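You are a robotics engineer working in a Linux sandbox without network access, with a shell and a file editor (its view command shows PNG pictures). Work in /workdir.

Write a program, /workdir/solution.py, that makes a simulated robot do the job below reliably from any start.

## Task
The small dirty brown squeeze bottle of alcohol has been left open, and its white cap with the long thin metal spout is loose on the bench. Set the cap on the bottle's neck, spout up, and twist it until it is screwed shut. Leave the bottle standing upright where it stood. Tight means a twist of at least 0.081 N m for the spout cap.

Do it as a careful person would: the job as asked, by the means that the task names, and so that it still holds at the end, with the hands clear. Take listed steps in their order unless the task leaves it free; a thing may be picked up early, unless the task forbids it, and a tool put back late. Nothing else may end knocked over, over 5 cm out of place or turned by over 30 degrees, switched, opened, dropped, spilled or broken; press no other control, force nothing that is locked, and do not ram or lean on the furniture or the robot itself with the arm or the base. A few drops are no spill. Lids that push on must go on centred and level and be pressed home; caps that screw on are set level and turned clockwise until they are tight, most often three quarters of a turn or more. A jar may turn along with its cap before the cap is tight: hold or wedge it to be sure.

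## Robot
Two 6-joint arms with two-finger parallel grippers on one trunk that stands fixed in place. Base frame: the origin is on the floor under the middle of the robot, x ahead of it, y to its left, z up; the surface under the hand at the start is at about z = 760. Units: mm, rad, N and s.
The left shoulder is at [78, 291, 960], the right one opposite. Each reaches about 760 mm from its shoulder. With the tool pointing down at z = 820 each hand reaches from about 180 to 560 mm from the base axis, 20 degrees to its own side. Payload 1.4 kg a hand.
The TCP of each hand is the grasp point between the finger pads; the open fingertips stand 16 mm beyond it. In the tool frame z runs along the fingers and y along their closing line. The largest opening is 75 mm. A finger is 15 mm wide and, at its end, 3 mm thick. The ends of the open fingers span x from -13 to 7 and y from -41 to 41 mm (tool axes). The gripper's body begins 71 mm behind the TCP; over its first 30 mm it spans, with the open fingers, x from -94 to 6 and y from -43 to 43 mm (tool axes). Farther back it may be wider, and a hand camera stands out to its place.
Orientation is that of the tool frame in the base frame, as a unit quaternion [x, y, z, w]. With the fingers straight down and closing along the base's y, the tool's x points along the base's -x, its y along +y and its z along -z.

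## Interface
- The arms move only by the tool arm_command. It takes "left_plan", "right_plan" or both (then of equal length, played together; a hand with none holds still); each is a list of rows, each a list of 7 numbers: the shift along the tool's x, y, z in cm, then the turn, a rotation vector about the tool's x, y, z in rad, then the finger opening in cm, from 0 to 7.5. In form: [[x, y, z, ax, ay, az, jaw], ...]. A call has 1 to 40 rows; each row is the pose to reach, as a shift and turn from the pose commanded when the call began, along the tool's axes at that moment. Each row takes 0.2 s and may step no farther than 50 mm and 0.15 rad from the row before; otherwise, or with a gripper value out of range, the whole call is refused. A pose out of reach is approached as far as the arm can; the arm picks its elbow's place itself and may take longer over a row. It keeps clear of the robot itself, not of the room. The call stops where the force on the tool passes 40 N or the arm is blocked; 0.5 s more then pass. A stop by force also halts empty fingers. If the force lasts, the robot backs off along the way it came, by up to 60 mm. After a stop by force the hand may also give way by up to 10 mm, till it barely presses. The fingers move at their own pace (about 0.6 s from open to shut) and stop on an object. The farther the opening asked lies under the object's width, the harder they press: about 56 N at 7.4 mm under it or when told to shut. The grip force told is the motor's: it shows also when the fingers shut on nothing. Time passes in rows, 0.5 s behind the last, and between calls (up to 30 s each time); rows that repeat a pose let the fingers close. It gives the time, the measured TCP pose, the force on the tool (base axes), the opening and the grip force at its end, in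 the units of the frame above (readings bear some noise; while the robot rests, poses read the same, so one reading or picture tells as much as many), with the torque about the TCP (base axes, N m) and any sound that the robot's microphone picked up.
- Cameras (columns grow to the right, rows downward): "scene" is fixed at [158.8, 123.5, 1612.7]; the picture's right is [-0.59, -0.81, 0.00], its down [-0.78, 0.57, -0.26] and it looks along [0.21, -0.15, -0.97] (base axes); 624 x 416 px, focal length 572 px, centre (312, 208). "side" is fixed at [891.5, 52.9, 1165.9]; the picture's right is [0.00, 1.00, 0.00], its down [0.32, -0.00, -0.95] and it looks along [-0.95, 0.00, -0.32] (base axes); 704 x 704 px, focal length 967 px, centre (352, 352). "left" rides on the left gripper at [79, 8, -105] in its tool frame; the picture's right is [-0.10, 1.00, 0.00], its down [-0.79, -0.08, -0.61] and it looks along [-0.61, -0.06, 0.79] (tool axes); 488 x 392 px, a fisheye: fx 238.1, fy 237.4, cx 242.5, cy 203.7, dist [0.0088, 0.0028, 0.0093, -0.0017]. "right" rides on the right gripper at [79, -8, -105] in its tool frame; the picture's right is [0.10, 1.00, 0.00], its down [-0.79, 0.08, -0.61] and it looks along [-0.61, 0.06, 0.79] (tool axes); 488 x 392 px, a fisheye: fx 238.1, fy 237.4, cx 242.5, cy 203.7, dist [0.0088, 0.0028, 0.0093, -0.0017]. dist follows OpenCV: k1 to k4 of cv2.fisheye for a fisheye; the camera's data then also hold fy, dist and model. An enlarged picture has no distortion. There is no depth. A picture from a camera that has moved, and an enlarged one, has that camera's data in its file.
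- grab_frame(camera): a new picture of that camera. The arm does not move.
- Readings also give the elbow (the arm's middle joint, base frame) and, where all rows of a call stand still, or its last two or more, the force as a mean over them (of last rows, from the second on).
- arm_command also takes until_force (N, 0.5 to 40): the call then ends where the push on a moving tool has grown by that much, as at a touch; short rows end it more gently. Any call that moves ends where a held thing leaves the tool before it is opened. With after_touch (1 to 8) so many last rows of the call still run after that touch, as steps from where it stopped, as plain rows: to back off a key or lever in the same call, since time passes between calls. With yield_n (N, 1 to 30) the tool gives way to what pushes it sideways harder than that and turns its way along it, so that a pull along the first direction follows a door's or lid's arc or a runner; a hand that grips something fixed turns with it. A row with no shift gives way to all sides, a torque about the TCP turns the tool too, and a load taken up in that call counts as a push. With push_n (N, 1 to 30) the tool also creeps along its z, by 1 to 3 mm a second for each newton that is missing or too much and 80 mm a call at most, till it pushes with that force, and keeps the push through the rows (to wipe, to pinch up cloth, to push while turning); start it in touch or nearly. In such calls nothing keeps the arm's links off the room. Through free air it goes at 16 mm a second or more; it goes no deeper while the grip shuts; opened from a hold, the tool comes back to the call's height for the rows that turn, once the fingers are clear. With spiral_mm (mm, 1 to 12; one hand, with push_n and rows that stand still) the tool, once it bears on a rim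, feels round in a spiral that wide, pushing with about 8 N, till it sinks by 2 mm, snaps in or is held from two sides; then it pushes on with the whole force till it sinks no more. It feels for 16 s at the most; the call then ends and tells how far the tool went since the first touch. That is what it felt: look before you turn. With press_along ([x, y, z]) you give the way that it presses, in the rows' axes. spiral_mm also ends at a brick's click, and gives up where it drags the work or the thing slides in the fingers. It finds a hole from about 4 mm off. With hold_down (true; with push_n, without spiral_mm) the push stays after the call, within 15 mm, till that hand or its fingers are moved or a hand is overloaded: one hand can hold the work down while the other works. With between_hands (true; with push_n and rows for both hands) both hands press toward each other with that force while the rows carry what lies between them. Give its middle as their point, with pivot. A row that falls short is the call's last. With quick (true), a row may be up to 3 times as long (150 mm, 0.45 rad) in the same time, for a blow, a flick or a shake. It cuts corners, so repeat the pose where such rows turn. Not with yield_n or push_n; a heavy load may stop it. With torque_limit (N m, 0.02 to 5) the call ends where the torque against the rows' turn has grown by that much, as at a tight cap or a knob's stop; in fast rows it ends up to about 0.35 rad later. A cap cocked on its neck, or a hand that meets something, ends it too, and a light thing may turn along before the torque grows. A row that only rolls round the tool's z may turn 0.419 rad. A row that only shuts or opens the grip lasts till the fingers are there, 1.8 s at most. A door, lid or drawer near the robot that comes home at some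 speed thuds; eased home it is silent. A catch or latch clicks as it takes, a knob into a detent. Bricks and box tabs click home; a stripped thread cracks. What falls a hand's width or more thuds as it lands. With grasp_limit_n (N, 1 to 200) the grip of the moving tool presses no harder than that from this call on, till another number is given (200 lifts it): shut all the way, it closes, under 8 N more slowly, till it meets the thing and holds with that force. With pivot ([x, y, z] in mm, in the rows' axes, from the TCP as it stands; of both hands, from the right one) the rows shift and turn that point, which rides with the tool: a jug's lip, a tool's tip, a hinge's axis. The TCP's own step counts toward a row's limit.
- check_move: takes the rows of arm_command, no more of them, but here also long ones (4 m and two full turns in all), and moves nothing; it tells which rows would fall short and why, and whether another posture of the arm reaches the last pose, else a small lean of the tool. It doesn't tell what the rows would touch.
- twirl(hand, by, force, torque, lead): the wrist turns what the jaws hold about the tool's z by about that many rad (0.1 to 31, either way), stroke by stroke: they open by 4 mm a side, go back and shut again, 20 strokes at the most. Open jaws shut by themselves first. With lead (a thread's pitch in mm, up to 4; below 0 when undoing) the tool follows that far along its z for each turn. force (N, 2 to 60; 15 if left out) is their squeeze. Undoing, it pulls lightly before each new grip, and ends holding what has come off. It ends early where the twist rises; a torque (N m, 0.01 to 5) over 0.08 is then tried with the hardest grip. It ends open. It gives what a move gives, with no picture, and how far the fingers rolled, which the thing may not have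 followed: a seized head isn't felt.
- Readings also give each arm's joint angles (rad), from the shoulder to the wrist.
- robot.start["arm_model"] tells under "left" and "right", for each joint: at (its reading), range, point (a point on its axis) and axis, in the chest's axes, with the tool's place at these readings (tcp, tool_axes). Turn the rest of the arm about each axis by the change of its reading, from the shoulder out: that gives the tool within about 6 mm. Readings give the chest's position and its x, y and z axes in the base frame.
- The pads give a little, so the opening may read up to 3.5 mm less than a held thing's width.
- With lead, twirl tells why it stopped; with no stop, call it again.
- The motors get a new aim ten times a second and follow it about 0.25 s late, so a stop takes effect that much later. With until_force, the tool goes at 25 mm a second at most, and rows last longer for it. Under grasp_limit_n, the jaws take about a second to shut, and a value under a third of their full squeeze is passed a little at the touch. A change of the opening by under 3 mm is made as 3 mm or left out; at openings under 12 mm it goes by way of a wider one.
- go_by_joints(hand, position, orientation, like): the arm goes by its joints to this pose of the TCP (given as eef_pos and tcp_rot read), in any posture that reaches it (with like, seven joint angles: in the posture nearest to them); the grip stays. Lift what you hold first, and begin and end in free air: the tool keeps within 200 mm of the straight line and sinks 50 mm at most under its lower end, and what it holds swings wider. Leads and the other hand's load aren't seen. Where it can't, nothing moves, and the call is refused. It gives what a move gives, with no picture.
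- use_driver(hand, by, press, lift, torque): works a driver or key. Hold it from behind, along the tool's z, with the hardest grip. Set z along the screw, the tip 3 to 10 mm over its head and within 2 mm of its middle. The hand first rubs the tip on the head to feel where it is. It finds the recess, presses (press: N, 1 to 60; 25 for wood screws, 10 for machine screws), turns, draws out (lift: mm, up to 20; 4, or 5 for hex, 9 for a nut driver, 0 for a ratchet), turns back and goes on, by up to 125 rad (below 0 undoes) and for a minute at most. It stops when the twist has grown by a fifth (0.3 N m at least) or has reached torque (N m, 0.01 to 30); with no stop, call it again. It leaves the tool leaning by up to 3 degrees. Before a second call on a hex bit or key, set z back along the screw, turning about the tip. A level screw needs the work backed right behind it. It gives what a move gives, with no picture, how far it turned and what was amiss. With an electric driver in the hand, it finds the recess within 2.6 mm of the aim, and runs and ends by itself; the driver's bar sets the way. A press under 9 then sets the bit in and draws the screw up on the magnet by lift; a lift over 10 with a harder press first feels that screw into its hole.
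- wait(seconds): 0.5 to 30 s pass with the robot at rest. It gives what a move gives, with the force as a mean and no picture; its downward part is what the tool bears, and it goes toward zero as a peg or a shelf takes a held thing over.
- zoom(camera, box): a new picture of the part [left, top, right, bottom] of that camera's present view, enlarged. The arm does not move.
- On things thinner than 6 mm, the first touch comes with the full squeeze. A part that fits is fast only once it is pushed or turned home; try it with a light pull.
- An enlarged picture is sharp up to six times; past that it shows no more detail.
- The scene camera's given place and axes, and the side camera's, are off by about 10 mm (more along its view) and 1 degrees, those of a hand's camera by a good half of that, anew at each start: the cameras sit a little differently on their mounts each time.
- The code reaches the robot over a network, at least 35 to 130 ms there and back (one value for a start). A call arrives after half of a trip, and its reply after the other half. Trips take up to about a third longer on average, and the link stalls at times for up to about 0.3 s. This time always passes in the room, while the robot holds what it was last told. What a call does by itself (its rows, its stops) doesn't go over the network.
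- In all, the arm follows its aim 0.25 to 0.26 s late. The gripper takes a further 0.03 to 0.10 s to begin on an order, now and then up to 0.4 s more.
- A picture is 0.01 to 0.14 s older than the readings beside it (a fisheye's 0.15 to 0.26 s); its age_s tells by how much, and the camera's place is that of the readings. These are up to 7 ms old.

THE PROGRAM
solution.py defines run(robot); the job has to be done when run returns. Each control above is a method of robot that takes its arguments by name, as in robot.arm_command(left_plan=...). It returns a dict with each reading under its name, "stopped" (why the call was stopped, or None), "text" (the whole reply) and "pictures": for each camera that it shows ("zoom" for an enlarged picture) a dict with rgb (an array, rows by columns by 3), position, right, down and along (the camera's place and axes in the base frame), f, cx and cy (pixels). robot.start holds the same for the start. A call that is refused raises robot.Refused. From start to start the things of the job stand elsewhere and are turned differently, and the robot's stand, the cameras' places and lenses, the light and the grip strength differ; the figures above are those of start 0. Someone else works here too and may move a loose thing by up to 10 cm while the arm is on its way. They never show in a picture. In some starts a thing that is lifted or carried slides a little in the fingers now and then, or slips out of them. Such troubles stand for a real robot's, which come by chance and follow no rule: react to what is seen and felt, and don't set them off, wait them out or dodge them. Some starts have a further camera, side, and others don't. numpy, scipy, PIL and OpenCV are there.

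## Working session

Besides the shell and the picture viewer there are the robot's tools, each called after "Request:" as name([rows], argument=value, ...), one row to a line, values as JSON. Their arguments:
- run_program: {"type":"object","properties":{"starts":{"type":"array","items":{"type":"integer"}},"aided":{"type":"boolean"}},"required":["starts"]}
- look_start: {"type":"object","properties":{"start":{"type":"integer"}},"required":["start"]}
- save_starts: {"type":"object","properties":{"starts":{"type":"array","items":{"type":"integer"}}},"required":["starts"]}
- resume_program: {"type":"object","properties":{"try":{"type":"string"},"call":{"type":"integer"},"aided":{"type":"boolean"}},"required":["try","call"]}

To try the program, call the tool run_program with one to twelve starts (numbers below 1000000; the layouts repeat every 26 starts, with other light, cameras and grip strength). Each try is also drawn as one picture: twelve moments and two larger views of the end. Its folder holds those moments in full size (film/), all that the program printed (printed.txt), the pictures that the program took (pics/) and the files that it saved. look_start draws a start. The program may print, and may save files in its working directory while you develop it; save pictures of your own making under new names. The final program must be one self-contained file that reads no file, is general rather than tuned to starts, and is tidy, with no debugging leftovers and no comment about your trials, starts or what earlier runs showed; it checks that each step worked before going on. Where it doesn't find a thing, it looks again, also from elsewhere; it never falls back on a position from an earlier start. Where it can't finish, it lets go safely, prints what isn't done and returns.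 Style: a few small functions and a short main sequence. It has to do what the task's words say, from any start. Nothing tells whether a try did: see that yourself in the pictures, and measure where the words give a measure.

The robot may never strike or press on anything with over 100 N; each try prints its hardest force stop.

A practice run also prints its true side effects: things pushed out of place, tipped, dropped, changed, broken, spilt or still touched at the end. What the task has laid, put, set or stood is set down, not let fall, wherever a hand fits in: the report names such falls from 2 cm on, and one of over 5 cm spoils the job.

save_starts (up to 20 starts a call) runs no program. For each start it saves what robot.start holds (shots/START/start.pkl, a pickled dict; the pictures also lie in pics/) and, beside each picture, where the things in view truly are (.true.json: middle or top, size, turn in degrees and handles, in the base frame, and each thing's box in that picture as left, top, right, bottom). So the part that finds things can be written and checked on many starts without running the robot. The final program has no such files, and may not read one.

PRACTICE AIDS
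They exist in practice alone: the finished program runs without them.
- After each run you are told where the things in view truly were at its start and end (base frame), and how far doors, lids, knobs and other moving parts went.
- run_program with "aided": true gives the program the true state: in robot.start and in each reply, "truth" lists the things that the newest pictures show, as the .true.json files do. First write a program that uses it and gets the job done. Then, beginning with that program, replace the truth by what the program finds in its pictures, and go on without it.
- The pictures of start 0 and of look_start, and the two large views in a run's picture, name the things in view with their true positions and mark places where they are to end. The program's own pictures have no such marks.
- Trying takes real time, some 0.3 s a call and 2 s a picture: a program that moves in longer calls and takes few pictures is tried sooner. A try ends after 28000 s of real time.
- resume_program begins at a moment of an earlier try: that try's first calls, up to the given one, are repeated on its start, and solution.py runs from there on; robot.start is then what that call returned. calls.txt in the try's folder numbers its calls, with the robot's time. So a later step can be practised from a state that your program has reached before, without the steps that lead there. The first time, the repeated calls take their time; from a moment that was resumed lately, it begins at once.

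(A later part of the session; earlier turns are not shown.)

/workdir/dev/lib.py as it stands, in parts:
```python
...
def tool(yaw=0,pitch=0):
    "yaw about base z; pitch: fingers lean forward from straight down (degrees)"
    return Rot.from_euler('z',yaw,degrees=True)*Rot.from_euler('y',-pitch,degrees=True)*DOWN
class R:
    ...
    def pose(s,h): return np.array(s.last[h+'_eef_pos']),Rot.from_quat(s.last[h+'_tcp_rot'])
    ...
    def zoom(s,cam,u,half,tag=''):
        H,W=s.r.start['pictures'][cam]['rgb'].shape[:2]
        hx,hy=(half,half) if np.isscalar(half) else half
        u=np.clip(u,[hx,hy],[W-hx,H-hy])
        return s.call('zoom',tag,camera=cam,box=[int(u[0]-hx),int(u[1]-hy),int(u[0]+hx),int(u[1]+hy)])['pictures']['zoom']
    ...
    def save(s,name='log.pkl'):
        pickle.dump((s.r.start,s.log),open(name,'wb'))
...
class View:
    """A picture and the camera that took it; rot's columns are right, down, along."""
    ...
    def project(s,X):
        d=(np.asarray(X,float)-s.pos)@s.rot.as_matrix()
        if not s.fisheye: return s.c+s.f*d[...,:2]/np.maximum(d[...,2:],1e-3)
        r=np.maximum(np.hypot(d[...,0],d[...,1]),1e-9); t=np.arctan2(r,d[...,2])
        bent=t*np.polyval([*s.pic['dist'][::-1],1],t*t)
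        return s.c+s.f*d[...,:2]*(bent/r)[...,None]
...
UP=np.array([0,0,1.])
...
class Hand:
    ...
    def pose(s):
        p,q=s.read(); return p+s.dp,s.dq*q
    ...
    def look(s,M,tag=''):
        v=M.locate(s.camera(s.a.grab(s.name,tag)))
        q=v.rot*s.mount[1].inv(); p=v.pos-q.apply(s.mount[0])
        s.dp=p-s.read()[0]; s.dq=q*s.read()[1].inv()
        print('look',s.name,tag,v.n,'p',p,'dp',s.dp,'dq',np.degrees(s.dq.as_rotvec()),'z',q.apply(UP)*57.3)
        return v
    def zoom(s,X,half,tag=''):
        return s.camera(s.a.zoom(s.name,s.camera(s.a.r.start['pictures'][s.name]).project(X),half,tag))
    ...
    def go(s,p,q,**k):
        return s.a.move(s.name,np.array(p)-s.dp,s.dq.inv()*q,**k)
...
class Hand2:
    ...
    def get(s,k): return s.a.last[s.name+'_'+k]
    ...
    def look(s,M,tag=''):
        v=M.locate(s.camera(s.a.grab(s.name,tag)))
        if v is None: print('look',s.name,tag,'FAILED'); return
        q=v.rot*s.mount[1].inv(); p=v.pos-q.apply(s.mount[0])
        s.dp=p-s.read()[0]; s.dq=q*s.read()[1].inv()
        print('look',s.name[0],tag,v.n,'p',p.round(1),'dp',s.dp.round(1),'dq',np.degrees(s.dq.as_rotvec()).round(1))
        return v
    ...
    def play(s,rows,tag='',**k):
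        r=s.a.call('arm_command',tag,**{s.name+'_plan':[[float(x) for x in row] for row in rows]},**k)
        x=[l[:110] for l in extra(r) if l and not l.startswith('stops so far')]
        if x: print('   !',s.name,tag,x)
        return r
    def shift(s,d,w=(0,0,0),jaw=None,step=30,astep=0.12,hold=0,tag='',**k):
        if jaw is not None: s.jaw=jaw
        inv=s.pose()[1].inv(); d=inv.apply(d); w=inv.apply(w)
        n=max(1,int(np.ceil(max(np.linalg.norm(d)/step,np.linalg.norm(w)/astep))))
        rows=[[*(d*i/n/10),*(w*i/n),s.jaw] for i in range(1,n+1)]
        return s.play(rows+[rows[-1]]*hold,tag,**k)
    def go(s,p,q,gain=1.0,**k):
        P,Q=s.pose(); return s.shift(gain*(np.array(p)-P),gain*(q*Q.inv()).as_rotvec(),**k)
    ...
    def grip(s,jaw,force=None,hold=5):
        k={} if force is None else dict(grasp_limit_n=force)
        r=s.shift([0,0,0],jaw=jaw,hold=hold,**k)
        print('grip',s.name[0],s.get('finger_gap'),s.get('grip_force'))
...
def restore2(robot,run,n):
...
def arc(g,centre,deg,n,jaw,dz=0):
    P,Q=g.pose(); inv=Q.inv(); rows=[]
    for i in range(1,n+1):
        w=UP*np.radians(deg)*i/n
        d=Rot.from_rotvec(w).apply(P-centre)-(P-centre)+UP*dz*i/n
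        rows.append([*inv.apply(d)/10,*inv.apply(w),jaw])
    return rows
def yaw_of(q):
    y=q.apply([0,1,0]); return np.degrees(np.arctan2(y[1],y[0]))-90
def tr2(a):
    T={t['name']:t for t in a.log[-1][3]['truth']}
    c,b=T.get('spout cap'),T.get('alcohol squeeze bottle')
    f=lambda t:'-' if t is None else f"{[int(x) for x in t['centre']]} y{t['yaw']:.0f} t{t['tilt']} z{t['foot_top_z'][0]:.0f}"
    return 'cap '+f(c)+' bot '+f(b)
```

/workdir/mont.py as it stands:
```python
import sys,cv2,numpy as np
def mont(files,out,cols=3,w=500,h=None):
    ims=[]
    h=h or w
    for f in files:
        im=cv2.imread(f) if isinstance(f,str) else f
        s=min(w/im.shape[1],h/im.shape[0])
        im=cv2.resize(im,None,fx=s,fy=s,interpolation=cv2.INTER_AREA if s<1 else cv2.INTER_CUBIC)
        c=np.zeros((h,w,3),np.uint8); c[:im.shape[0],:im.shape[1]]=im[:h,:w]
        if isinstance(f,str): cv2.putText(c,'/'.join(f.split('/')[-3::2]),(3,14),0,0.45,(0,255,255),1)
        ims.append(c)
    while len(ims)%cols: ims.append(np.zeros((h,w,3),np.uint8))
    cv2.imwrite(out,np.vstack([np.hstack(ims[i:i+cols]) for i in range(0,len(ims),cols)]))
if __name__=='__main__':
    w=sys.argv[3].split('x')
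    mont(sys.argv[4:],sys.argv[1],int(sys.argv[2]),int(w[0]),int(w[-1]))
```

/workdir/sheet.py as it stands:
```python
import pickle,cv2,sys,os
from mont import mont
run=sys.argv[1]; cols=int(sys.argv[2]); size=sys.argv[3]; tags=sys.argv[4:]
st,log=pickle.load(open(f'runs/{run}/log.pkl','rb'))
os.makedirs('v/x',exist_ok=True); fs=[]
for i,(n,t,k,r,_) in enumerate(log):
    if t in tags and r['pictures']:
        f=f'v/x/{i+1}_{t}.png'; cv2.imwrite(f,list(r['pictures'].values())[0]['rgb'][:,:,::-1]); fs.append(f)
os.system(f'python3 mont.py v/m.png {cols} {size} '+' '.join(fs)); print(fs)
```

Request:
resume_program(try="012_start1", call=62, aided=true)

```text
start 1: the program ran to its end; ended at 191 s after 100 calls; force stops 0; side effects: alcohol bottle is still touched; bottle wall is still touched; alcohol bottle/cap is still touched; picture: runs/014_start1/film.png
truly, at the start (base frame, mm): alcohol squeeze bottle middle [415.0, -72.0, 802.0], turned 49.0 degrees; spout cap middle [360.0, -40.0, 782.0], turned 90.0 degrees; bottle side middle [424.0, -61.0, 797.0], slid to -0.0 (shut 0.0, open 5.0); flat screwdriver middle [547.0, 48.0, 822.0], turned 90.0 degrees; three-wing screwdriver middle [547.0, 72.0, 822.0], turned 90.0 degrees; star screwdriver middle [547.0, 24.0, 822.0], turned 90.0 degrees; screwdriver rack middle [545.0, 35.0, 794.0], turned 90.0 degrees; customer phone middle [585.0, -245.0, 764.0], turned 92.0 degrees; customer phone middle [582.0, -158.0, 764.0], turned 88.0 degrees; bit case lid middle [581.0, -365.0, 780.0], turned to -0.0 degrees (shut 0.0, open 110.0); bit case middle [580.0, -365.0, 769.0], turned 90.0 degrees; bottle cap middle [610.0, 165.0, 872.0], turned 30.0 degrees; replacement battery middle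 [585.0, -70.0, 762.0], turned 93.0 degrees; alcohol refill bottle middle [610.0, 165.0, 817.0], turned 30.0 degrees; jar lid middle [675.0, -340.0, 832.0], turned 100.0 degrees; solder reel middle [560.0, -470.0, 774.0], turned 110.0 degrees
truly, at the end (base frame, mm): alcohol squeeze bottle middle [400.0, 14.0, 805.0], turned 58.0 degrees; spout cap middle [400.0, 13.0, 870.0], turned -153.0 degrees; screwdriver rack middle [545.0, 35.0, 794.0], turned 90.0 degrees; star screwdriver middle [547.0, 24.0, 822.0], turned 90.0 degrees; flat screwdriver middle [547.0, 48.0, 822.0], turned 90.0 degrees; three-wing screwdriver middle [547.0, 72.0, 822.0], turned 90.0 degrees; replacement battery middle [585.0, -70.0, 762.0], turned 93.0 degrees; parts tray middle [640.0, 55.0, 767.0], turned 90.0 degrees; customer phone middle [582.0, -158.0, 764.0], turned 88.0 degrees; alcohol refill bottle middle [610.0, 165.0, 817.0], turned 30.0 degrees; bottle cap middle [610.0, 165.0, 872.0], turned 30.0 degrees; opening pick middle [666.0, -37.0, 761.0], turned -160.0 degrees; opening pick middle [671.0, -71.0, 761.0], turned 130.0 degrees; nylon spudger middle [708.0, -9.0, 762.0], turned 93.0 degrees; customer phone middle [585.0, -245.0, 764.0], turned 92.0 degrees; steel dish middle [695.0, -145.0, 771.0], turned 90.0 degrees
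truly, parts that move: bottle side slides from 0 (shut) to 5 (open) mm: -0 at the start, -0 to -0 on the way, -0 at the end; bit case lid turns from 0 (shut) to 110 (open) degrees: -0 at the start, -0 to -0 on the way, -0 at the end
 t3 z851 bot [400, 14, 808] y60 t3 z764
settle l 1.9/0.5/0.4 0.6/0.3/0.4
4 end [ -2.9   3.2 122.9] 41.3 [-10.2, 5.2, -3.7] [-0.11, 0.18, 0.06] 3.1 R [-1.3, -1.4, 0.8] -0.05 cap [400, 11, 875] y-30 t3 z852 bot [400, 15, 809] y60 t3 z765
settle l 1.7/0.3/0.5 1.0/-0.9/0.4
5 end [ -3.5   3.2 123.1] 40.9 [-10.3, 5.7, -0.2] [-0.06, 0.14, 0.08] 3.1 R [-2.5, 0.5, 1.2] -0.03 cap [400, 12, 874] y-56 t3 z851 bot [400, 15, 808] y60 t3 z765
settle l 2.0/0.1/0.5 1.2/-3.5/0.4 1.0/-3.4/0.4 0.6/-2.6/0.3
6 end [ -2.2   1.6 121.3] 40.6 [-11.8, 5.4, -0.1] [-0.13, 0.14, 0.09] 3.1 R [-1.7, -0.7, 1.7] -0.05 cap [401, 11, 871] y-82 t3 z848 bot [400, 13, 805] y59 t2 z762
settle l 2.1/8.3/0.4 0.7/0.9/0.3
7 end [ -2.3   3.8 122.3] 41.1 [-8.5, 5.3, 0.4] [-0.11, 0.17, 0.08] 3.1 R [-1.0, -0.1, 0.9] -0.07 cap [400, 11, 872] y-107 t3 z849 bot [400, 14, 807] y59 t2 z764
settle l 2.2/0.6/0.3 0.8/0.7/0.3
8 end [ -3.4   3.1 122.4] 41.3 [-1.1, 1.3, -0.3] [-0.03, 0.22, 0.04] 3.1 R [-1.8, -0.6, 1.4] -0.07 cap [400, 12, 873] y-133 t3 z850 bot [399, 15, 808] y59 t3 z765
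settle l 1.7/0.0/0.6 1.7/-0.2/0.7 0.8/0.8/0.3
9 end [ -2.7   4.  122.2] 40.9 [-8.7, 5.2, -2.5] [-0.06, 0.11, 0.07] 3.1 R [-1.2, -0.4, 1.4] -0.07 cap [400, 12, 873] y-151 t2 z850 bot [399, 15, 808] y59 t3 z765
settle l 0.7/0.7/0.5
10 end [ -4.3   2.9 122.2] 40.7 [-3.5, 1.7, -2.1] [-0.03, 0.1, 0.07] 3.1 R [-1.2, -0.2, 1.3] -0.08 cap [399, 12, 872] y-152 t2 z849 bot [399, 15, 807] y59 t2 z764
settle l 2.6/0.2/0.4 0.8/-0.2/0.3
11 end [ -3.6   3.1 122.9] 40.8 [-12.3, 6.0, -0.3] [-0.11, 0.02, 0.12] 3.1 R [-1.5, -0.3, 0.7] -0.04 cap [400, 12, 872] y-152 t2 z849 bot [399, 15, 807] y59 t2 z764
settle l 3.1/0.1/0.6 1.5/0.0/0.6 1.4/0.5/0.6 1.0/0.1/0.2
12 end [ -2.1   4.9 122.9] 40.1 [-11.4, 5.8, -0.6] [-0.07, 0.04, 0.08] 3.1 R [0.0, 0.0, 1.5] -0.03 cap [400, 13, 872] y-152 t2 z849 bot [399, 15, 807] y59 t2 z764
settle l 0.8/-0.2/0.5
13 end [ -4.6   2.7 122.8] 40.1 [-13.5, 6.1, -3.8] [-0.17, 0.02, 0.13] 2.9 R [-0.4, -0.7, 1.9] -0.03 cap [400, 13, 872] y-153 t2 z849 bot [399, 15, 807] y58 t2 z764
settle l 2.9/-0.2/0.7 1.3/0.2/0.1 1.2/0.3/0.1
14 end [ -3.5   3.2 123.3] 40.5 [-12.4, 6.3, -3.6] [-0.14, 0.08, 0.12] 3.1 R [-0.4, -0.3, 1.0] -0.04 cap [400, 13, 872] y-153 t2 z849 bot [399, 15, 807] y58 t2 z764
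settle l 1.6/0.0/0.4 1.6/-0.1/0.5 1.1/-0.1/0.5
15 end [ -4.4   3.1 123.2] 40.1 [-13.7, 5.9, -3.2] [-0.13, 0.01, 0.09] 2.9 R [0.9, 0.6, 0.7] 0.02 cap [400, 13, 872] y-153 t2 z850 bot [399, 15, 807] y58 t2 z765
settle l 2.5/-0.2/0.6 0.9/-0.5/0.4
```

```bash
cd /workdir; cut -c1-200 runs/014_start1/printed.txt | head -44
```

```text
look r  122 p [411.5   5.3 811.1] dp [13.3 -4.1  1.5] dq [-0.6 -0.  -0.7]
look l  273 p [409.    6.2 888. ] dp [17.   4.1 -1.3] dq [3.6 2.6 6.8]
settle l 2.8/-0.0/13.4 1.6/7.4/2.5 1.8/6.8/0.4 2.6/5.8/0.6 2.1/1.1/0.9 1.1/-6.9/0.7 2.3/-6.9/1.0 2.6/-5.5/0.9
look l  211 p [413.3   8.4 893.2] dp [17.7  5.5 -0.4] dq [2.8 3.1 6.9]
settle l 2.5/-7.2/1.3 1.3/-1.0/0.1 0.9/-0.6/0.2 0.9/0.5/0.3 1.6/1.8/0.5 1.1/2.0/0.2 0.9/2.1/0.2 0.9/2.1/0.2
d [ -2.    0.5 124.1] 67.8 [-1.8, 0.8, 0.5] [0.0, 0.01, -0.03] 3.3 R [-1.2, -0.2, 1.5] 0.0 cap [398, 9, 875] y102 t1 z852 bot [397, 12, 805] y60 t3 z762
d [ -0.9   0.2 124.7] 67.7 [-3.2, 1.5, 0.8] [-0.01, 0.0, -0.03] 3.3 R [-1.4, -0.8, 1.3] 0.01 cap [399, 9, 876] y102 t1 z853 bot [397, 12, 805] y60 t3 z762
d [ -0.1  -0.8 124.8] 67.8 [-4.7, 1.6, 0.2] [-0.01, 0.0, -0.01] 3.3 R [-1.3, -0.3, 0.5] 0.03 cap [400, 8, 876] y102 t1 z853 bot [397, 12, 805] y60 t3 z762
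d [  0.4  -0.8 124.2] 67.8 [-3.9, 1.8, 0.3] [0.01, 0.06, -0.02] 3.3 R [-1.8, -0.8, 1.2] 0.01 cap [401, 8, 875] y102 t1 z853 bot [397, 12, 805] y60 t3 z762
d [  2.1  -1.2 123.5] 67.9 [-2.0, 0.9, 1.3] [0.06, 0.03, 0.02] 3.3 R [-2.3, -0.8, 1.3] 0.01 cap [402, 8, 875] y102 t1 z852 bot [397, 12, 805] y60 t3 z762
d [  2.3  -1.7 122.9] 67.8 [4.0, -1.6, 1.7] [0.05, 0.09, -0.02] 3.3 R [-2.2, -0.6, 1.0] 0.0 cap [403, 7, 874] y102 t1 z851 bot [397, 12, 805] y60 t3 z762
d [  1.2  -0.6 119.6] 67.8 [1.6, -0.2, 2.2] [0.03, 0.08, 0.0] 3.3 R [-2.6, 0.0, 1.3] 0.0 cap [401, 8, 871] y102 t1 z848 bot [397, 12, 805] y60 t3 z762
0 end [ -1.9   2.4 118.4] 40.8 [-11.7, 6.3, -0.4] [-0.1, 0.08, -0.01] 3.3 R [-0.9, -0.9, -0.2] -0.05 cap [398, 9, 870] y75 t2 z847 bot [398, 11, 803] y60 t2 z760
settle l 2.0/10.9/0.5 4.4/7.1/1.2 0.9/-0.8/0.3
  back [ -0.9   0.1 122.8] 68.3 [-0.9, 0.5, -2.8] [-0.01, -0.03, -0.02] 14.3 R [-4.6, -1.6, 1.3] -0.01 cap [398, 9, 870] y76 t2 z847 bot [397, 11, 803] y60 t2 z760
1 end [ -0.5   4.  127.3] 41.4 [-9.7, 5.8, -2.3] [-0.03, 0.19, 0.12] 3.1 R [-1.9, -0.8, 1.9] -0.03 cap [400, 11, 875] y50 t3 z852 bot [401, 14, 808] y60 t3 z765
settle l 0.9/-3.4/0.6 0.4/-2.1/0.4 0.9/-2.1/0.3 0.8/-3.2/0.6
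  back [  0.1  -0.8 123.4] 68.0 [-7.0, 2.9, -1.0] [-0.06, -0.04, -0.03] 14.1 R [-2.6, 0.7, 1.0] 0.05 cap [400, 10, 873] y50 t2 z850 bot [400, 13, 806] y60 t2 z763
2 end [ -2.2   1.6 122.3] 40.7 [-8.9, 4.1, 0.7] [-0.1, 0.21, 0.07] 3.1 R [-1.9, -0.4, 1.4] -0.06 cap [400, 10, 873] y23 t3 z850 bot [400, 13, 806] y60 t2 z763
settle l 1.7/6.7/0.6 0.5/0.1/0.6
  back [  0.4  -0.3 121.9] 67.8 [1.0, -1.6, -0.8] [0.03, -0.08, 0.0] 14.1 R [-1.1, -0.5, 1.4] 0.01 cap [400, 10, 872] y23 t2 z849 bot [400, 13, 805] y60 t2 z762
3 end [ -2.7   2.5 123.4] 41.2 [-11.8, 5.6, -3.3] [-0.11, 0.18, 0.1] 3.1 R [-2.6, -0.8, 0.6] -0.1 cap [400, 11, 874] y-4 t3 z851 bot [400, 14, 808] y60 t3 z764
settle l 1.9/0.5/0.4 0.6/0.3/0.4
4 end [ -2.9   3.2 122.9] 41.3 [-10.2, 5.2, -3.7] [-0.11, 0.18, 0.06] 3.1 R [-1.3, -1.4, 0.8] -0.05 cap [400, 11, 875] y-30 t3 z852 bot [400, 15, 809] y60 t3 z765
settle l 1.7/0.3/0.5 1.0/-0.9/0.4
5 end [ -3.5   3.2 123.1] 40.9 [-10.3, 5.7, -0.2] [-0.06, 0.14, 0.08] 3.1 R [-2.5, 0.5, 1.2] -0.03 cap [400, 12, 874] y-56 t3 z851 bot [400, 15, 808] y60 t3 z765
settle l 2.0/0.1/0.5 1.2/-3.5/0.4 1.0/-3.4/0.4 0.6/-2.6/0.3
6 end [ -2.2   1.6 121.3] 40.6 [-11.8, 5.4, -0.1] [-0.13, 0.14, 0.09] 3.1 R [-1.7, -0.7, 1.7] -0.05 cap [401, 11, 871] y-82 t3 z848 bot [400, 13, 805] y59 t2 z762
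settle l 2.1/8.3/0.4 0.7/0.9/0.3
7 end [ -2.3   3.8 122.3] 41.1 [-8.5, 5.3, 0.4] [-0.11, 0.17, 0.08] 3.1 R [-1.0, -0.1, 0.9] -0.07 cap [400, 11, 872] y-107 t3 z849 bot [400, 14, 807] y59 t2 z764
settle l 2.2/0.6/0.3 0.8/0.7/0.3
8 end [ -3.4   3.1 122.4] 41.3 [-1.1, 1.3, -0.3] [-0.03, 0.22, 0.04] 3.1 R [-1.8, -0.6, 1.4] -0.07 cap [400, 12, 873] y-133 t3 z850 bot [399, 15, 808] y59 t3 z765
settle l 1.7/0.0/0.6 1.7/-0.2/0.7 0.8/0.8/0.3
9 end [ -2.7   4.  122.2] 40.9 [-8.7, 5.2, -2.5] [-0.06, 0.11, 0.07] 3.1 R [-1.2, -0.4, 1.4] -0.07 cap [400, 12, 873] y-151 t2 z850 bot [399, 15, 808] y59 t3 z765
settle l 0.7/0.7/0.5
10 end [ -4.3   2.9 122.2] 40.7 [-3.5, 1.7, -2.1] [-0.03, 0.1, 0.07] 3.1 R [-1.2, -0.2, 1.3] -0.08 cap [399, 12, 872] y-152 t2 z849 bot [399, 15, 807] y59 t2 z764
settle l 2.6/0.2/0.4 0.8/-0.2/0.3
11 end [ -3.6   3.1 122.9] 40.8 [-12.3, 6.0, -0.3] [-0.11, 0.02, 0.12] 3.1 R [-1.5, -0.3, 0.7] -0.04 cap [400, 12, 872] y-152 t2 z849 bot [399, 15, 807] y59 t2 z764
settle l 3.1/0.1/0.6 1.5/0.0/0.6 1.4/0.5/0.6 1.0/0.1/0.2
12 end [ -2.1   4.9 122.9] 40.1 [-11.4, 5.8, -0.6] [-0.07, 0.04, 0.08] 3.1 R [0.0, 0.0, 1.5] -0.03 cap [400, 13, 872] y-152 t2 z849 bot [399, 15, 807] y59 t2 z764
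settle l 0.8/-0.2/0.5
13 end [ -4.6   2.7 122.8] 40.1 [-13.5, 6.1, -3.8] [-0.17, 0.02, 0.13] 2.9 R [-0.4, -0.7, 1.9] -0.03 cap [400, 13, 872] y-153 t2 z849 bot [399, 15, 807] y58 t2 z764
settle l 2.9/-0.2/0.7 1.3/0.2/0.1 1.2/0.3/0.1
14 end [ -3.5   3.2 123.3] 40.5 [-12.4, 6.3, -3.6] [-0.14, 0.08, 0.12] 3.1 R [-0.4, -0.3, 1.0] -0.04 cap [400, 13, 872] y-153 t2 z849 bot [399, 15, 807] y58 t2 z764
```

```bash
cd /workdir; cat >> dev/hand2.py <<'E'
CORNER=np.array([-4,0,16.])
def cap_pose(point,yaw,lean=25):
    q=tool(yaw,-lean); return point-q.apply(CORNER),q
E
cat dev/base.py dev/loc.py dev/kin.py dev/hand.py dev/hand2.py > dev/lib.py
cat > dev/e9.py <<'E'
def run(robot):
    a,M,(h,g)=restore2(robot,'014_start1',162)
    try: exp(a,M,h,g)
    finally: a.save()
def exp(a,M,h,g):
    g.grip(1.6,None,2)
    h.shift(-14*UP,step=3); h.look(M); g.look(M)
    T={t['name']:np.array(t['centre']) for t in a.log[-1][3]['truth']}
    W=T['spout cap']+[12.5,0,0]; W[2]=760
    def st(t):
        P,Q=g.pose(); print(t,(P+Q.apply(CORNER)-W).round(1),f'{yaw_of(Q):.0f}',g.get('contact_force'),g.get('torque')[2],g.get('finger_gap'),g.get('grip_force'),'R',h.get('torque')[2],tr2(a))
    def settle(z):
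        p,q=cap_pose(W+z*UP,66)
        for i in range(6):
            P,Q=g.pose(); e=p-P
            if np.hypot(*e[:2])<1.2 and abs(e[2])<1.5 and abs(yaw_of(Q)-66)<2: break
            g.go(p,q,0.8)
    def stroke(t,z,jaw,force,lim,op):
        settle(z)
        g.jaw=jaw; g.play([[0]*6+[jaw]]*6,grasp_limit_n=force)
        k={'torque_limit':lim} if lim else {}
        rows=arc(g,W,-20,12,jaw)
        r=g.play(rows,**k); st(t)
        g.jaw=op; g.play([[0]*6+[op]]*2)
    for lim in (0.02,0.04,0.08): stroke(f'air {lim}',98,1.6,40,lim,1.6)
    for f,lim in ((40,0.04),(40,0.08),(40,0.12),(200,0.08),(200,0.12),(200,None)): stroke(f'spout {f} {lim}',98,0,f,lim,1.6)
    g.grip(3.0,None,2)
    for f,lim in ((6,None),(10,None),(14,None),(20,0.08),(20,0.15),(20,None),(30,None),(40,None),(200,None),(200,None)): stroke(f'disc {f} {lim}',82.5,0,f,lim,3.0)
E
cat dev/lib.py dev/e9.py > solution.py; tail -3 runs/014_start1/calls.txt | cut -c1-100
```

```text
160 187.8 s arm_command
161 188.6 s arm_command
162 190.6 s arm_command
```

Request:
resume_program(try="014_start1", call=162, aided=true)

```text
start 1: the program ran to its end; ended at 372 s after 116 calls; force stops 0; side effects: alcohol bottle is still touched; bottle wall is still touched; alcohol bottle/cap is still touched; picture: runs/015_start1/film.png
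truly, at the start (base frame, mm): alcohol squeeze bottle middle [415.0, -72.0, 802.0], turned 49.0 degrees; spout cap middle [360.0, -40.0, 782.0], turned 90.0 degrees; bottle side middle [424.0, -61.0, 797.0], slid to -0.0 (shut 0.0, open 5.0); flat screwdriver middle [547.0, 48.0, 822.0], turned 90.0 degrees; three-wing screwdriver middle [547.0, 72.0, 822.0], turned 90.0 degrees; star screwdriver middle [547.0, 24.0, 822.0], turned 90.0 degrees; screwdriver rack middle [545.0, 35.0, 794.0], turned 90.0 degrees; customer phone middle [585.0, -245.0, 764.0], turned 92.0 degrees; customer phone middle [582.0, -158.0, 764.0], turned 88.0 degrees; bit case lid middle [581.0, -365.0, 780.0], turned to -0.0 degrees (shut 0.0, open 110.0); bit case middle [580.0, -365.0, 769.0], turned 90.0 degrees; bottle cap middle [610.0, 165.0, 872.0], turned 30.0 degrees; replacement battery middle [585.0, -70.0, 762.0], turned 93.0 degrees; alcohol refill bottle middle [610.0, 165.0, 817.0], turned 30.0 degrees; jar lid middle [675.0, -340.0, 832.0], turned 100.0 degrees; solder reel middle [560.0, -470.0, 774.0], turned 110.0 degrees
truly, at the end (base frame, mm): alcohol squeeze bottle middle [404.0, 31.0, 814.0], turned -18.0 degrees; spout cap middle [405.0, 26.0, 879.0], turned 109.0 degrees; star screwdriver middle [547.0, 24.0, 822.0], turned 90.0 degrees; screwdriver rack middle [545.0, 35.0, 794.0], turned 90.0 degrees; flat screwdriver middle [547.0, 48.0, 822.0], turned 90.0 degrees; three-wing screwdriver middle [547.0, 72.0, 822.0], turned 90.0 degrees; replacement battery middle [585.0, -70.0, 762.0], turned 93.0 degrees; parts tray middle [640.0, 55.0, 767.0], turned 90.0 degrees; customer phone middle [582.0, -158.0, 764.0], turned 88.0 degrees; alcohol refill bottle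 middle [610.0, 165.0, 817.0], turned 30.0 degrees; bottle cap middle [610.0, 165.0, 872.0], turned 30.0 degrees; opening pick middle [666.0, -37.0, 761.0], turned -160.0 degrees; opening pick middle [671.0, -71.0, 761.0], turned 130.0 degrees; nylon spudger middle [708.0, -9.0, 762.0], turned 93.0 degrees; customer phone middle [585.0, -245.0, 764.0], turned 92.0 degrees; distilled water bottle middle [640.0, 245.0, 827.0], turned 30.0 degrees
truly, parts that move: bottle side slides from 0 (shut) to 5 (open) mm: -0 at the start, -0 to -0 on the way, -0 at the end; bit case lid turns from 0 (shut) to 110 (open) degrees: -0 at the start, -0 to -0 on the way, -0 at the end
bot [400, 17, 805] y58 t1 z763
spout 40 0.12 [-2.4  2.3 98.9] 46 [-7.0, 3.1, -1.9] 0.12 3.3 35.2 R -0.03 cap [401, 16, 871] y-159 t2 z848 bot [400, 17, 806] y57 t1 z764
   ! left  ['stopped in row 3 (left hand): the torque grew by the amount asked; the commanded pose is now the measured one']
spout 200 0.08 [-1.6  0.2 98.7] 63 [3.5, -0.8, 0.9] -0.01 3.1 59.9 R 0.01 cap [400, 16, 870] y-161 t1 z848 bot [400, 17, 805] y57 t1 z763
spout 200 0.12 [ -1.8   3.3 101. ] 47 [-6.8, 2.4, -2.2] 0.14 3.1 59.9 R -0.06 cap [401, 16, 872] y-161 t2 z849 bot [401, 18, 807] y57 t1 z765
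spout 200 None [ -4.    1.6 100.4] 46 [-12.5, 4.6, -2.8] 0.1 3.3 60.1 R -0.04 cap [401, 18, 873] y-164 t1 z851 bot [401, 19, 808] y56 t1 z766
grip l 30.1 0.1
   ! left  ['stopped in row 12 (left hand): the held thing left the tool; the commanded pose is now the measured one']
disc 6 None [-3.1  1.8 89.9] 47 [-7.2, 2.5, -0.7] 0.06 18.3 6.8 R -0.02 cap [402, 18, 873] y-166 t1 z850 bot [402, 18, 808] y56 t0 z765
disc 10 None [-3.   2.9 86.7] 47 [-6.0, 3.1, -1.7] 0.1 19.1 6.4 R -0.02 cap [402, 20, 875] y-172 t0 z852 bot [402, 19, 810] y54 t0 z768
disc 14 None [-3.4  1.6 86.5] 46 [-12.0, 4.2, -1.8] 0.15 18.9 12.9 R -0.09 cap [404, 19, 876] y-179 t1 z853 bot [403, 20, 811] y54 t1 z769
   ! left  ['stopped in row 3 (left hand): the torque grew by the amount asked; the commanded pose is now the measured one']
disc 20 0.08 [-0.7 -1.3 84.3] 64 [3.5, -1.9, 1.2] -0.02 19.1 17.8 R 0.07 cap [403, 19, 874] y-179 t0 z851 bot [403, 19, 809] y53 t0 z767
   ! left  ['stopped in row 4 (left hand): the torque grew by the amount asked; the commanded pose is now the measured one']
disc 20 0.15 [-0.5  0.1 87.3] 64 [2.6, -1.3, 0.3] 0.09 19.1 16.3 R -0.04 cap [404, 20, 876] y180 t0 z854 bot [403, 20, 811] y53 t0 z769
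disc 20 None [-3.4  2.4 87.2] 48 [-8.3, 3.7, -0.8] 0.32 19.4 19.4 R -0.19 cap [405, 22, 878] y176 t1 z855 bot [404, 21, 813] y50 t1 z771
disc 30 None [-4.   3.6 86.6] 47 [-7.8, 3.0, -1.3] 0.1 18.7 27.6 R -0.07 cap [405, 23, 878] y159 t1 z855 bot [403, 24, 813] y33 t1 z771
   ! left  ['heard: click']
disc 40 None [-4.4  3.3 85.5] 47 [-8.5, 2.5, -2.0] 0.17 19.8 35.4 R -0.13 cap [405, 23, 879] y142 t3 z856 bot [405, 26, 814] y15 t3 z772
disc 200 None [-4.7  3.6 85.2] 47 [-8.6, 4.0, -2.0] 0.29 19.1 60.5 R -0.21 cap [406, 24, 879] y124 t3 z856 bot [405, 28, 815] y-3 t4 z771
disc 200 None [-5.3  4.2 84.4] 48 [-7.2, 3.0, -0.9] 0.37 18.7 59.8 R -0.27 cap [406, 26, 879] y108 t4 z856 bot [405, 31, 814] y-18 t4 z770
```

```bash
cd /workdir; cut -c1-170 runs/015_start1/printed.txt | head -16
```

```text
grip l 16.1 0.0
look r  118 p [412.9   9.8 810.6] dp [13.5 -3.9  2.1] dq [-0.5 -0.  -0.7]
look l  186 p [410.4   9.4 882. ] dp [18.   5.4 -1.1] dq [2.8 2.9 7. ]
air 0.02 [ 2.1  2.1 98.7] 47 [-10.4, 4.7, 0.1] 0.01 16.1 0.1 R -0.04 cap [400, 14, 867] y-153 t1 z845 bot [399, 15, 802] y58 t1 z760
air 0.04 [  2.    0.2 106.1] 47 [-11.2, 4.9, -1.2] 0.03 16.1 0.0 R -0.02 cap [399, 15, 867] y-153 t0 z845 bot [399, 15, 802] y58 t0 z760
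air 0.08 [  2.8   0.1 107.1] 47 [-8.7, 5.3, -0.5] 0.01 16.1 0.0 R 0.01 cap [399, 15, 867] y-153 t1 z845 bot [399, 15, 802] y58 t1 z760
   ! left  ['stopped in row 3 (left hand): the torque grew by the amount asked; the commanded pose is now the measured one']
spout 40 0.04 [-1.5  0.5 97.8] 64 [3.8, -1.5, 0.8] -0.07 3.1 37.8 R 0.04 cap [399, 14, 867] y-154 t1 z845 bot [399, 15, 802] y58 t1 z760
spout 40 0.08 [ -1.5   2.  101.2] 47 [-7.1, 3.0, -2.4] 0.13 3.1 37.9 R -0.07 cap [401, 15, 870] y-158 t1 z847 bot [400, 17, 805] y58 t1 z763
spout 40 0.12 [-2.4  2.3 98.9] 46 [-7.0, 3.1, -1.9] 0.12 3.3 35.2 R -0.03 cap [401, 16, 871] y-159 t2 z848 bot [400, 17, 806] y57 t1 z764
   ! left  ['stopped in row 3 (left hand): the torque grew by the amount asked; the commanded pose is now the measured one']
spout 200 0.08 [-1.6  0.2 98.7] 63 [3.5, -0.8, 0.9] -0.01 3.1 59.9 R 0.01 cap [400, 16, 870] y-161 t1 z848 bot [400, 17, 805] y57 t1 z763
spout 200 0.12 [ -1.8   3.3 101. ] 47 [-6.8, 2.4, -2.2] 0.14 3.1 59.9 R -0.06 cap [401, 16, 872] y-161 t2 z849 bot [401, 18, 807] y57 t1 z765
spout 200 None [ -4.    1.6 100.4] 46 [-12.5, 4.6, -2.8] 0.1 3.3 60.1 R -0.04 cap [401, 18, 873] y-164 t1 z851 bot [401, 19, 808] y56 t1 z766
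grip l 30.1 0.1
   ! left  ['stopped in row 12 (left hand): the held thing left the tool; the commanded pose is now the measured one']
```

```bash
cd /workdir; cat > dev/e10.py <<'E'
def run(robot):
    a,M,(h,g)=restore2(robot,'012_start1',62)
    try: exp(a,M,h,g)
    finally: a.save()
def exp(a,M,h,g):
    h.look(M); g.look(M)
    p0=h.pose()[0]
    dn=h.pose()[1].inv().apply(-UP)
    h.play([[0]*7]*8,push_n=6,hold_down=True,press_along=[float(x) for x in dn])
    print(h.pose()[0]-p0,h.get('contact_force'),tr2(a))
    h.look(M)
    W=np.array([410.8,8.4,760]); q=tool(55,-25)
    v=h.zoom(W+60*UP,80,'Wz')
    T={t['name']:np.array(t['centre']) for t in a.log[-1][3]['truth']}
    off=g.pose()[0]-T['spout cap']; off[2]=0; W=T['alcohol squeeze bottle']+off; W[2]=760
    def st(t):
        P,Q=g.pose(); print(t,(P-W).round(1),g.get('contact_force'),'R',(h.pose()[0]-p0).round(1),h.get('contact_force')[2],tr2(a))
    for o in (7,5,3.5,2):
        X=W+[o,0,0]
        g.settle(X+132*UP,q)
        for i in range(16):
            g.shift((X-g.pose()[0])*[.5,.5,0]-2*UP)
            if i in(8,12,15): st(f'{o} d{i}')
        g.shift(30*UP,step=4); st('up')
E
cat dev/lib.py dev/e10.py > solution.py
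```

```text
(no output)
```

Request:
resume_program(try="012_start1", call=62, aided=true)

```text
start 1: the program ran to its end; ended at 144 s after 94 calls; force stops 0; side effects: alcohol bottle is still touched; bottle wall is still touched; alcohol bottle/cap is still touched; picture: runs/016_start1/film.png
truly, at the start (base frame, mm): alcohol squeeze bottle middle [415.0, -72.0, 802.0], turned 49.0 degrees; spout cap middle [360.0, -40.0, 782.0], turned 90.0 degrees; bottle side middle [424.0, -61.0, 797.0], slid to -0.0 (shut 0.0, open 5.0); flat screwdriver middle [547.0, 48.0, 822.0], turned 90.0 degrees; three-wing screwdriver middle [547.0, 72.0, 822.0], turned 90.0 degrees; star screwdriver middle [547.0, 24.0, 822.0], turned 90.0 degrees; screwdriver rack middle [545.0, 35.0, 794.0], turned 90.0 degrees; customer phone middle [585.0, -245.0, 764.0], turned 92.0 degrees; customer phone middle [582.0, -158.0, 764.0], turned 88.0 degrees; bit case lid middle [581.0, -365.0, 780.0], turned to -0.0 degrees (shut 0.0, open 110.0); bit case middle [580.0, -365.0, 769.0], turned 90.0 degrees; bottle cap middle [610.0, 165.0, 872.0], turned 30.0 degrees; replacement battery middle [585.0, -70.0, 762.0], turned 93.0 degrees; alcohol refill bottle middle [610.0, 165.0, 817.0], turned 30.0 degrees; jar lid middle [675.0, -340.0, 832.0], turned 100.0 degrees; solder reel middle [560.0, -470.0, 774.0], turned 110.0 degrees
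truly, at the end (base frame, mm): alcohol squeeze bottle middle [405.0, 21.0, 802.0], turned 56.0 degrees; spout cap middle [396.0, 17.0, 874.0], turned 86.0 degrees; screwdriver rack middle [545.0, 35.0, 794.0], turned 90.0 degrees; star screwdriver middle [547.0, 24.0, 822.0], turned 90.0 degrees; flat screwdriver middle [547.0, 48.0, 822.0], turned 90.0 degrees; three-wing screwdriver middle [547.0, 72.0, 822.0], turned 90.0 degrees; replacement battery middle [585.0, -70.0, 762.0], turned 93.0 degrees; parts tray middle [640.0, 55.0, 767.0], turned 90.0 degrees; alcohol refill bottle middle [610.0, 165.0, 817.0], turned 30.0 degrees; customer phone middle [582.0, -158.0, 764.0], turned 88.0 degrees; bottle cap middle [610.0, 165.0, 872.0], turned 30.0 degrees; opening pick middle [666.0, -37.0, 761.0], turned -160.0 degrees; opening pick middle [671.0, -71.0, 761.0], turned 130.0 degrees; nylon spudger middle [708.0, -9.0, 762.0], turned 93.0 degrees; customer phone middle [585.0, -245.0, 764.0], turned 92.0 degrees; distilled water bottle middle [640.0, 245.0, 827.0], turned 30.0 degrees
truly, parts that move: bottle side slides from 0 (shut) to 5 (open) mm: -0 at the start, -0 to -0 on the way, -0 at the end; bit case lid turns from 0 (shut) to 110 (open) degrees: -0 at the start, -0 to -0 on the way, -0 at the end
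9 t1 z857 bot [399, 14, 802] y59 t0 z760
look r  122 p [412.5   9.6 810.4] dp [13.7 -4.   2.2] dq [-0.5 -0.1 -0.8]
settle l 12.7/4.9/0.7 1.6/0.2/0.4 1.1/-0.0/0.1 0.4/-1.1/0.1
7 d8 [  6.4   0.3 117.4] [1.5, -1.8, 1.3] R [ 1.8  8.2 -2.4] 8.0 cap [406, 15, 870] y89 t0 z848 bot [399, 18, 802] y58 t0 z760
7 d12 [  8.   -1.5 113.5] [4.4, -2.3, 3.5] R [ 1.6  8.4 -2.1] 7.4 cap [407, 14, 866] y89 t0 z844 bot [399, 18, 802] y58 t0 z760
7 d15 [  7.4  -1.9 112.8] [5.0, -1.4, 5.5] R [ 1.6  8.4 -2.2] 7.9 cap [407, 13, 866] y89 t2 z843 bot [399, 18, 802] y58 t0 z760
up [  2.2   3.8 118.2] [2.2, -2.2, -3.5] R [ 4.   9.4 -2.3] 6.9 cap [402, 19, 870] y87 t1 z847 bot [402, 19, 802] y57 t1 z760
settle l 4.7/13.8/1.3 4.0/13.2/1.3 3.9/11.1/1.4 4.0/8.3/1.6 4.7/5.8/1.7 4.3/4.5/1.7 4.8/2.6/1.5 3.9/1.8/1.4
5 d8 [  7.6  -6.5 162.3] [6.5, -2.3, -0.4] R [ 8.  10.3 -2.1] 6.6 cap [406, 7, 914] y87 t7 z891 bot [406, 20, 802] y56 t1 z760
5 d12 [  6.2  -0.5 155.1] [3.8, -2.3, 0.6] R [ 7.9 10.4 -2.1] 7.0 cap [405, 13, 908] y86 t7 z884 bot [406, 20, 802] y56 t1 z760
5 d15 [  5.5  -0.2 150.5] [6.8, -2.9, 0.6] R [ 7.9 10.4 -2.1] 6.8 cap [404, 13, 903] y86 t7 z879 bot [406, 20, 802] y56 t1 z760
up [  2.    2.1 173.9] [-2.0, -0.1, -3.8] R [ 7.8 10.5 -2.1] 6.0 cap [401, 15, 926] y86 t7 z902 bot [406, 21, 802] y56 t1 z760
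settle l 2.6/-41.9/8.3 3.8/-18.4/2.7 3.7/-3.5/0.8 0.4/0.6/0.4
3.5 d8 [  3.9  -0.4 115.6] [0.7, -1.0, 2.3] R [ 7.6 10.7 -2.1] 6.5 cap [404, 16, 868] y86 t2 z846 bot [405, 21, 802] y56 t1 z760
3.5 d12 [  3.8  -1.3 113.1] [-0.3, -0.8, 2.7] R [ 7.5 10.7 -2.1] 5.8 cap [404, 15, 866] y86 t1 z844 bot [405, 21, 802] y56 t1 z760
3.5 d15 [  3.6  -1.3 112.5] [1.2, -0.3, 5.5] R [ 7.5 10.7 -2.1] 6.7 cap [403, 14, 866] y86 t0 z844 bot [405, 21, 802] y56 t1 z760
up [ -0.5   3.4 119.2] [-4.7, 2.5, -0.9] R [ 7.4 10.7 -2.1] 6.2 cap [399, 18, 871] y86 t2 z848 bot [405, 21, 802] y56 t1 z760
settle l 4.2/12.8/1.6 2.1/1.7/0.3 2.3/1.3/0.3 0.5/-2.1/0.3 0.6/-2.0/0.4 1.3/-2.3/0.4 1.0/-1.5/0.3 0.5/-0.8/0.1
2 d8 [  2.1  -0.3 119.2] [-0.4, 0.2, 1.2] R [ 7.1 11.1 -2.2] 5.4 cap [402, 15, 872] y86 t1 z849 bot [405, 21, 802] y56 t1 z760
2 d12 [  3.1  -0.3 113.5] [5.3, -1.9, 3.4] R [ 7.  11.2 -2.2] 5.9 cap [403, 15, 866] y86 t1 z844 bot [405, 21, 802] y56 t1 z760
2 d15 [  2.1  -1.8 113.1] [3.1, -0.6, 4.2] R [ 7.  11.2 -2.2] 6.0 cap [402, 14, 866] y86 t1 z844 bot [405, 21, 802] y56 t1 z760
up [ -3.8   2.2 121.6] [-1.4, 0.3, -2.8] R [ 6.9 11.2 -2.2] 6.8 cap [396, 17, 874] y86 t2 z851 bot [405, 21, 802] y56 t1 z760
```

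```bash
cd /workdir; cat > dev/e11.py <<'E'
def run(robot):
    a,M,(h,g)=restore2(robot,'012_start1',62)
    try: exp(a,M,h,g)
    finally: a.save()
def exp(a,M,h,g):
    h.look(M,'h'); g.look(M,'g')
    S=View(a.r.start['pictures']['side'])
    g.shift([-30,60,-20]); print(tr2(a))
    T={t['name']:np.array(t['centre']) for t in a.log[-1][3]['truth']}
    a.zoom('side',S.project(T['spout cap']-15*UP),58,'s1')
    a.zoom('side',S.project(T['alcohol squeeze bottle']+30*UP),58,'s2')
    g.shift([0,0,-50]); print(tr2(a)); g.look(M,'g2')
    T={t['name']:np.array(t['centre']) for t in a.log[-1][3]['truth']}
    h.zoom(T['spout cap']+[12,0,-15],40,'s3')
E
cat dev/lib.py dev/e11.py > solution.py
```

```text
(no output)
```

Request:
resume_program(try="012_start1", call=62, aided=true)

```text
start 1: the program ran to its end; ended at 67 s after 8 calls; force stops 0; side effects: alcohol bottle is still touched; bottle wall is still touched; alcohol bottle/cap is still touched; picture: runs/017_start1/film.png
truly, at the start (base frame, mm): alcohol squeeze bottle middle [415.0, -72.0, 802.0], turned 49.0 degrees; spout cap middle [360.0, -40.0, 782.0], turned 90.0 degrees; bottle side middle [424.0, -61.0, 797.0], slid to -0.0 (shut 0.0, open 5.0); flat screwdriver middle [547.0, 48.0, 822.0], turned 90.0 degrees; three-wing screwdriver middle [547.0, 72.0, 822.0], turned 90.0 degrees; star screwdriver middle [547.0, 24.0, 822.0], turned 90.0 degrees; screwdriver rack middle [545.0, 35.0, 794.0], turned 90.0 degrees; customer phone middle [585.0, -245.0, 764.0], turned 92.0 degrees; customer phone middle [582.0, -158.0, 764.0], turned 88.0 degrees; bit case lid middle [581.0, -365.0, 780.0], turned to -0.0 degrees (shut 0.0, open 110.0); bit case middle [580.0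, -365.0, 769.0], turned 90.0 degrees; bottle cap middle [610.0, 165.0, 872.0], turned 30.0 degrees; replacement battery middle [585.0, -70.0, 762.0], turned 93.0 degrees; alcohol refill bottle middle [610.0, 165.0, 817.0], turned 30.0 degrees; jar lid middle [675.0, -340.0, 832.0], turned 100.0 degrees; solder reel middle [560.0, -470.0, 774.0], turned 110.0 degrees
truly, at the end (base frame, mm): alcohol squeeze bottle middle [398.0, 9.0, 802.0], turned 60.0 degrees; spout cap middle [381.0, 66.0, 809.0], turned 89.0 degrees; screwdriver rack middle [545.0, 35.0, 794.0], turned 90.0 degrees; star screwdriver middle [547.0, 24.0, 822.0], turned 90.0 degrees; flat screwdriver middle [547.0, 48.0, 822.0], turned 90.0 degrees; three-wing screwdriver middle [547.0, 72.0, 822.0], turned 90.0 degrees; replacement battery middle [585.0, -70.0, 762.0], turned 93.0 degrees; customer phone middle [582.0, -158.0, 764.0], turned 88.0 degrees; parts tray middle [640.0, 55.0, 767.0], turned 90.0 degrees; alcohol refill bottle middle [610.0, 165.0, 817.0], turned 30.0 degrees; bottle cap middle [610.0, 165.0, 872.0], turned 30.0 degrees; opening pick middle [666.0, -37.0, 761.0], turned -160.0 degrees; opening pick middle [671.0, -71.0, 761.0], turned 130.0 degrees; nylon spudger middle [708.0, -9.0, 762.0], turned 93.0 degrees; distilled water bottle middle [640.0, 245.0, 827.0], turned 30.0 degrees; customer phone middle [585.0, -245.0, 764.0], turned 92.0 degrees
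truly, parts that move: bottle side slides from 0 (shut) to 5 (open) mm: -0 at the start, -0 to -0 on the way, -0 at the end; bit case lid turns from 0 (shut) to 110 (open) degrees: -0 at the start, -0 to -0 on the way, -0 at the end
look r h 122 p [411.5   5.3 811.1] dp [13.3 -4.1  1.5] dq [-0.6 -0.  -0.7]
look l g 275 p [409.    6.2 888. ] dp [17.   4.1 -1.3] dq [3.6 2.6 6.8]
cap [374, 68, 849] y89 t2 z826 bot [398, 9, 802] y60 t1 z760
cap [381, 66, 810] y89 t1 z787 bot [398, 9, 802] y60 t1 z760
look l g2 178 p [393.   66.6 817.6] dp [18.2  4.3  0.2] dq [3.3 2.5 6.7]
```

```bash
cd /workdir; python3 sheet.py 017_start1 3 600 s1 s2 s3
```

```text
['v/x/66_s1.png', 'v/x/67_s2.png', 'v/x/70_s3.png']
```

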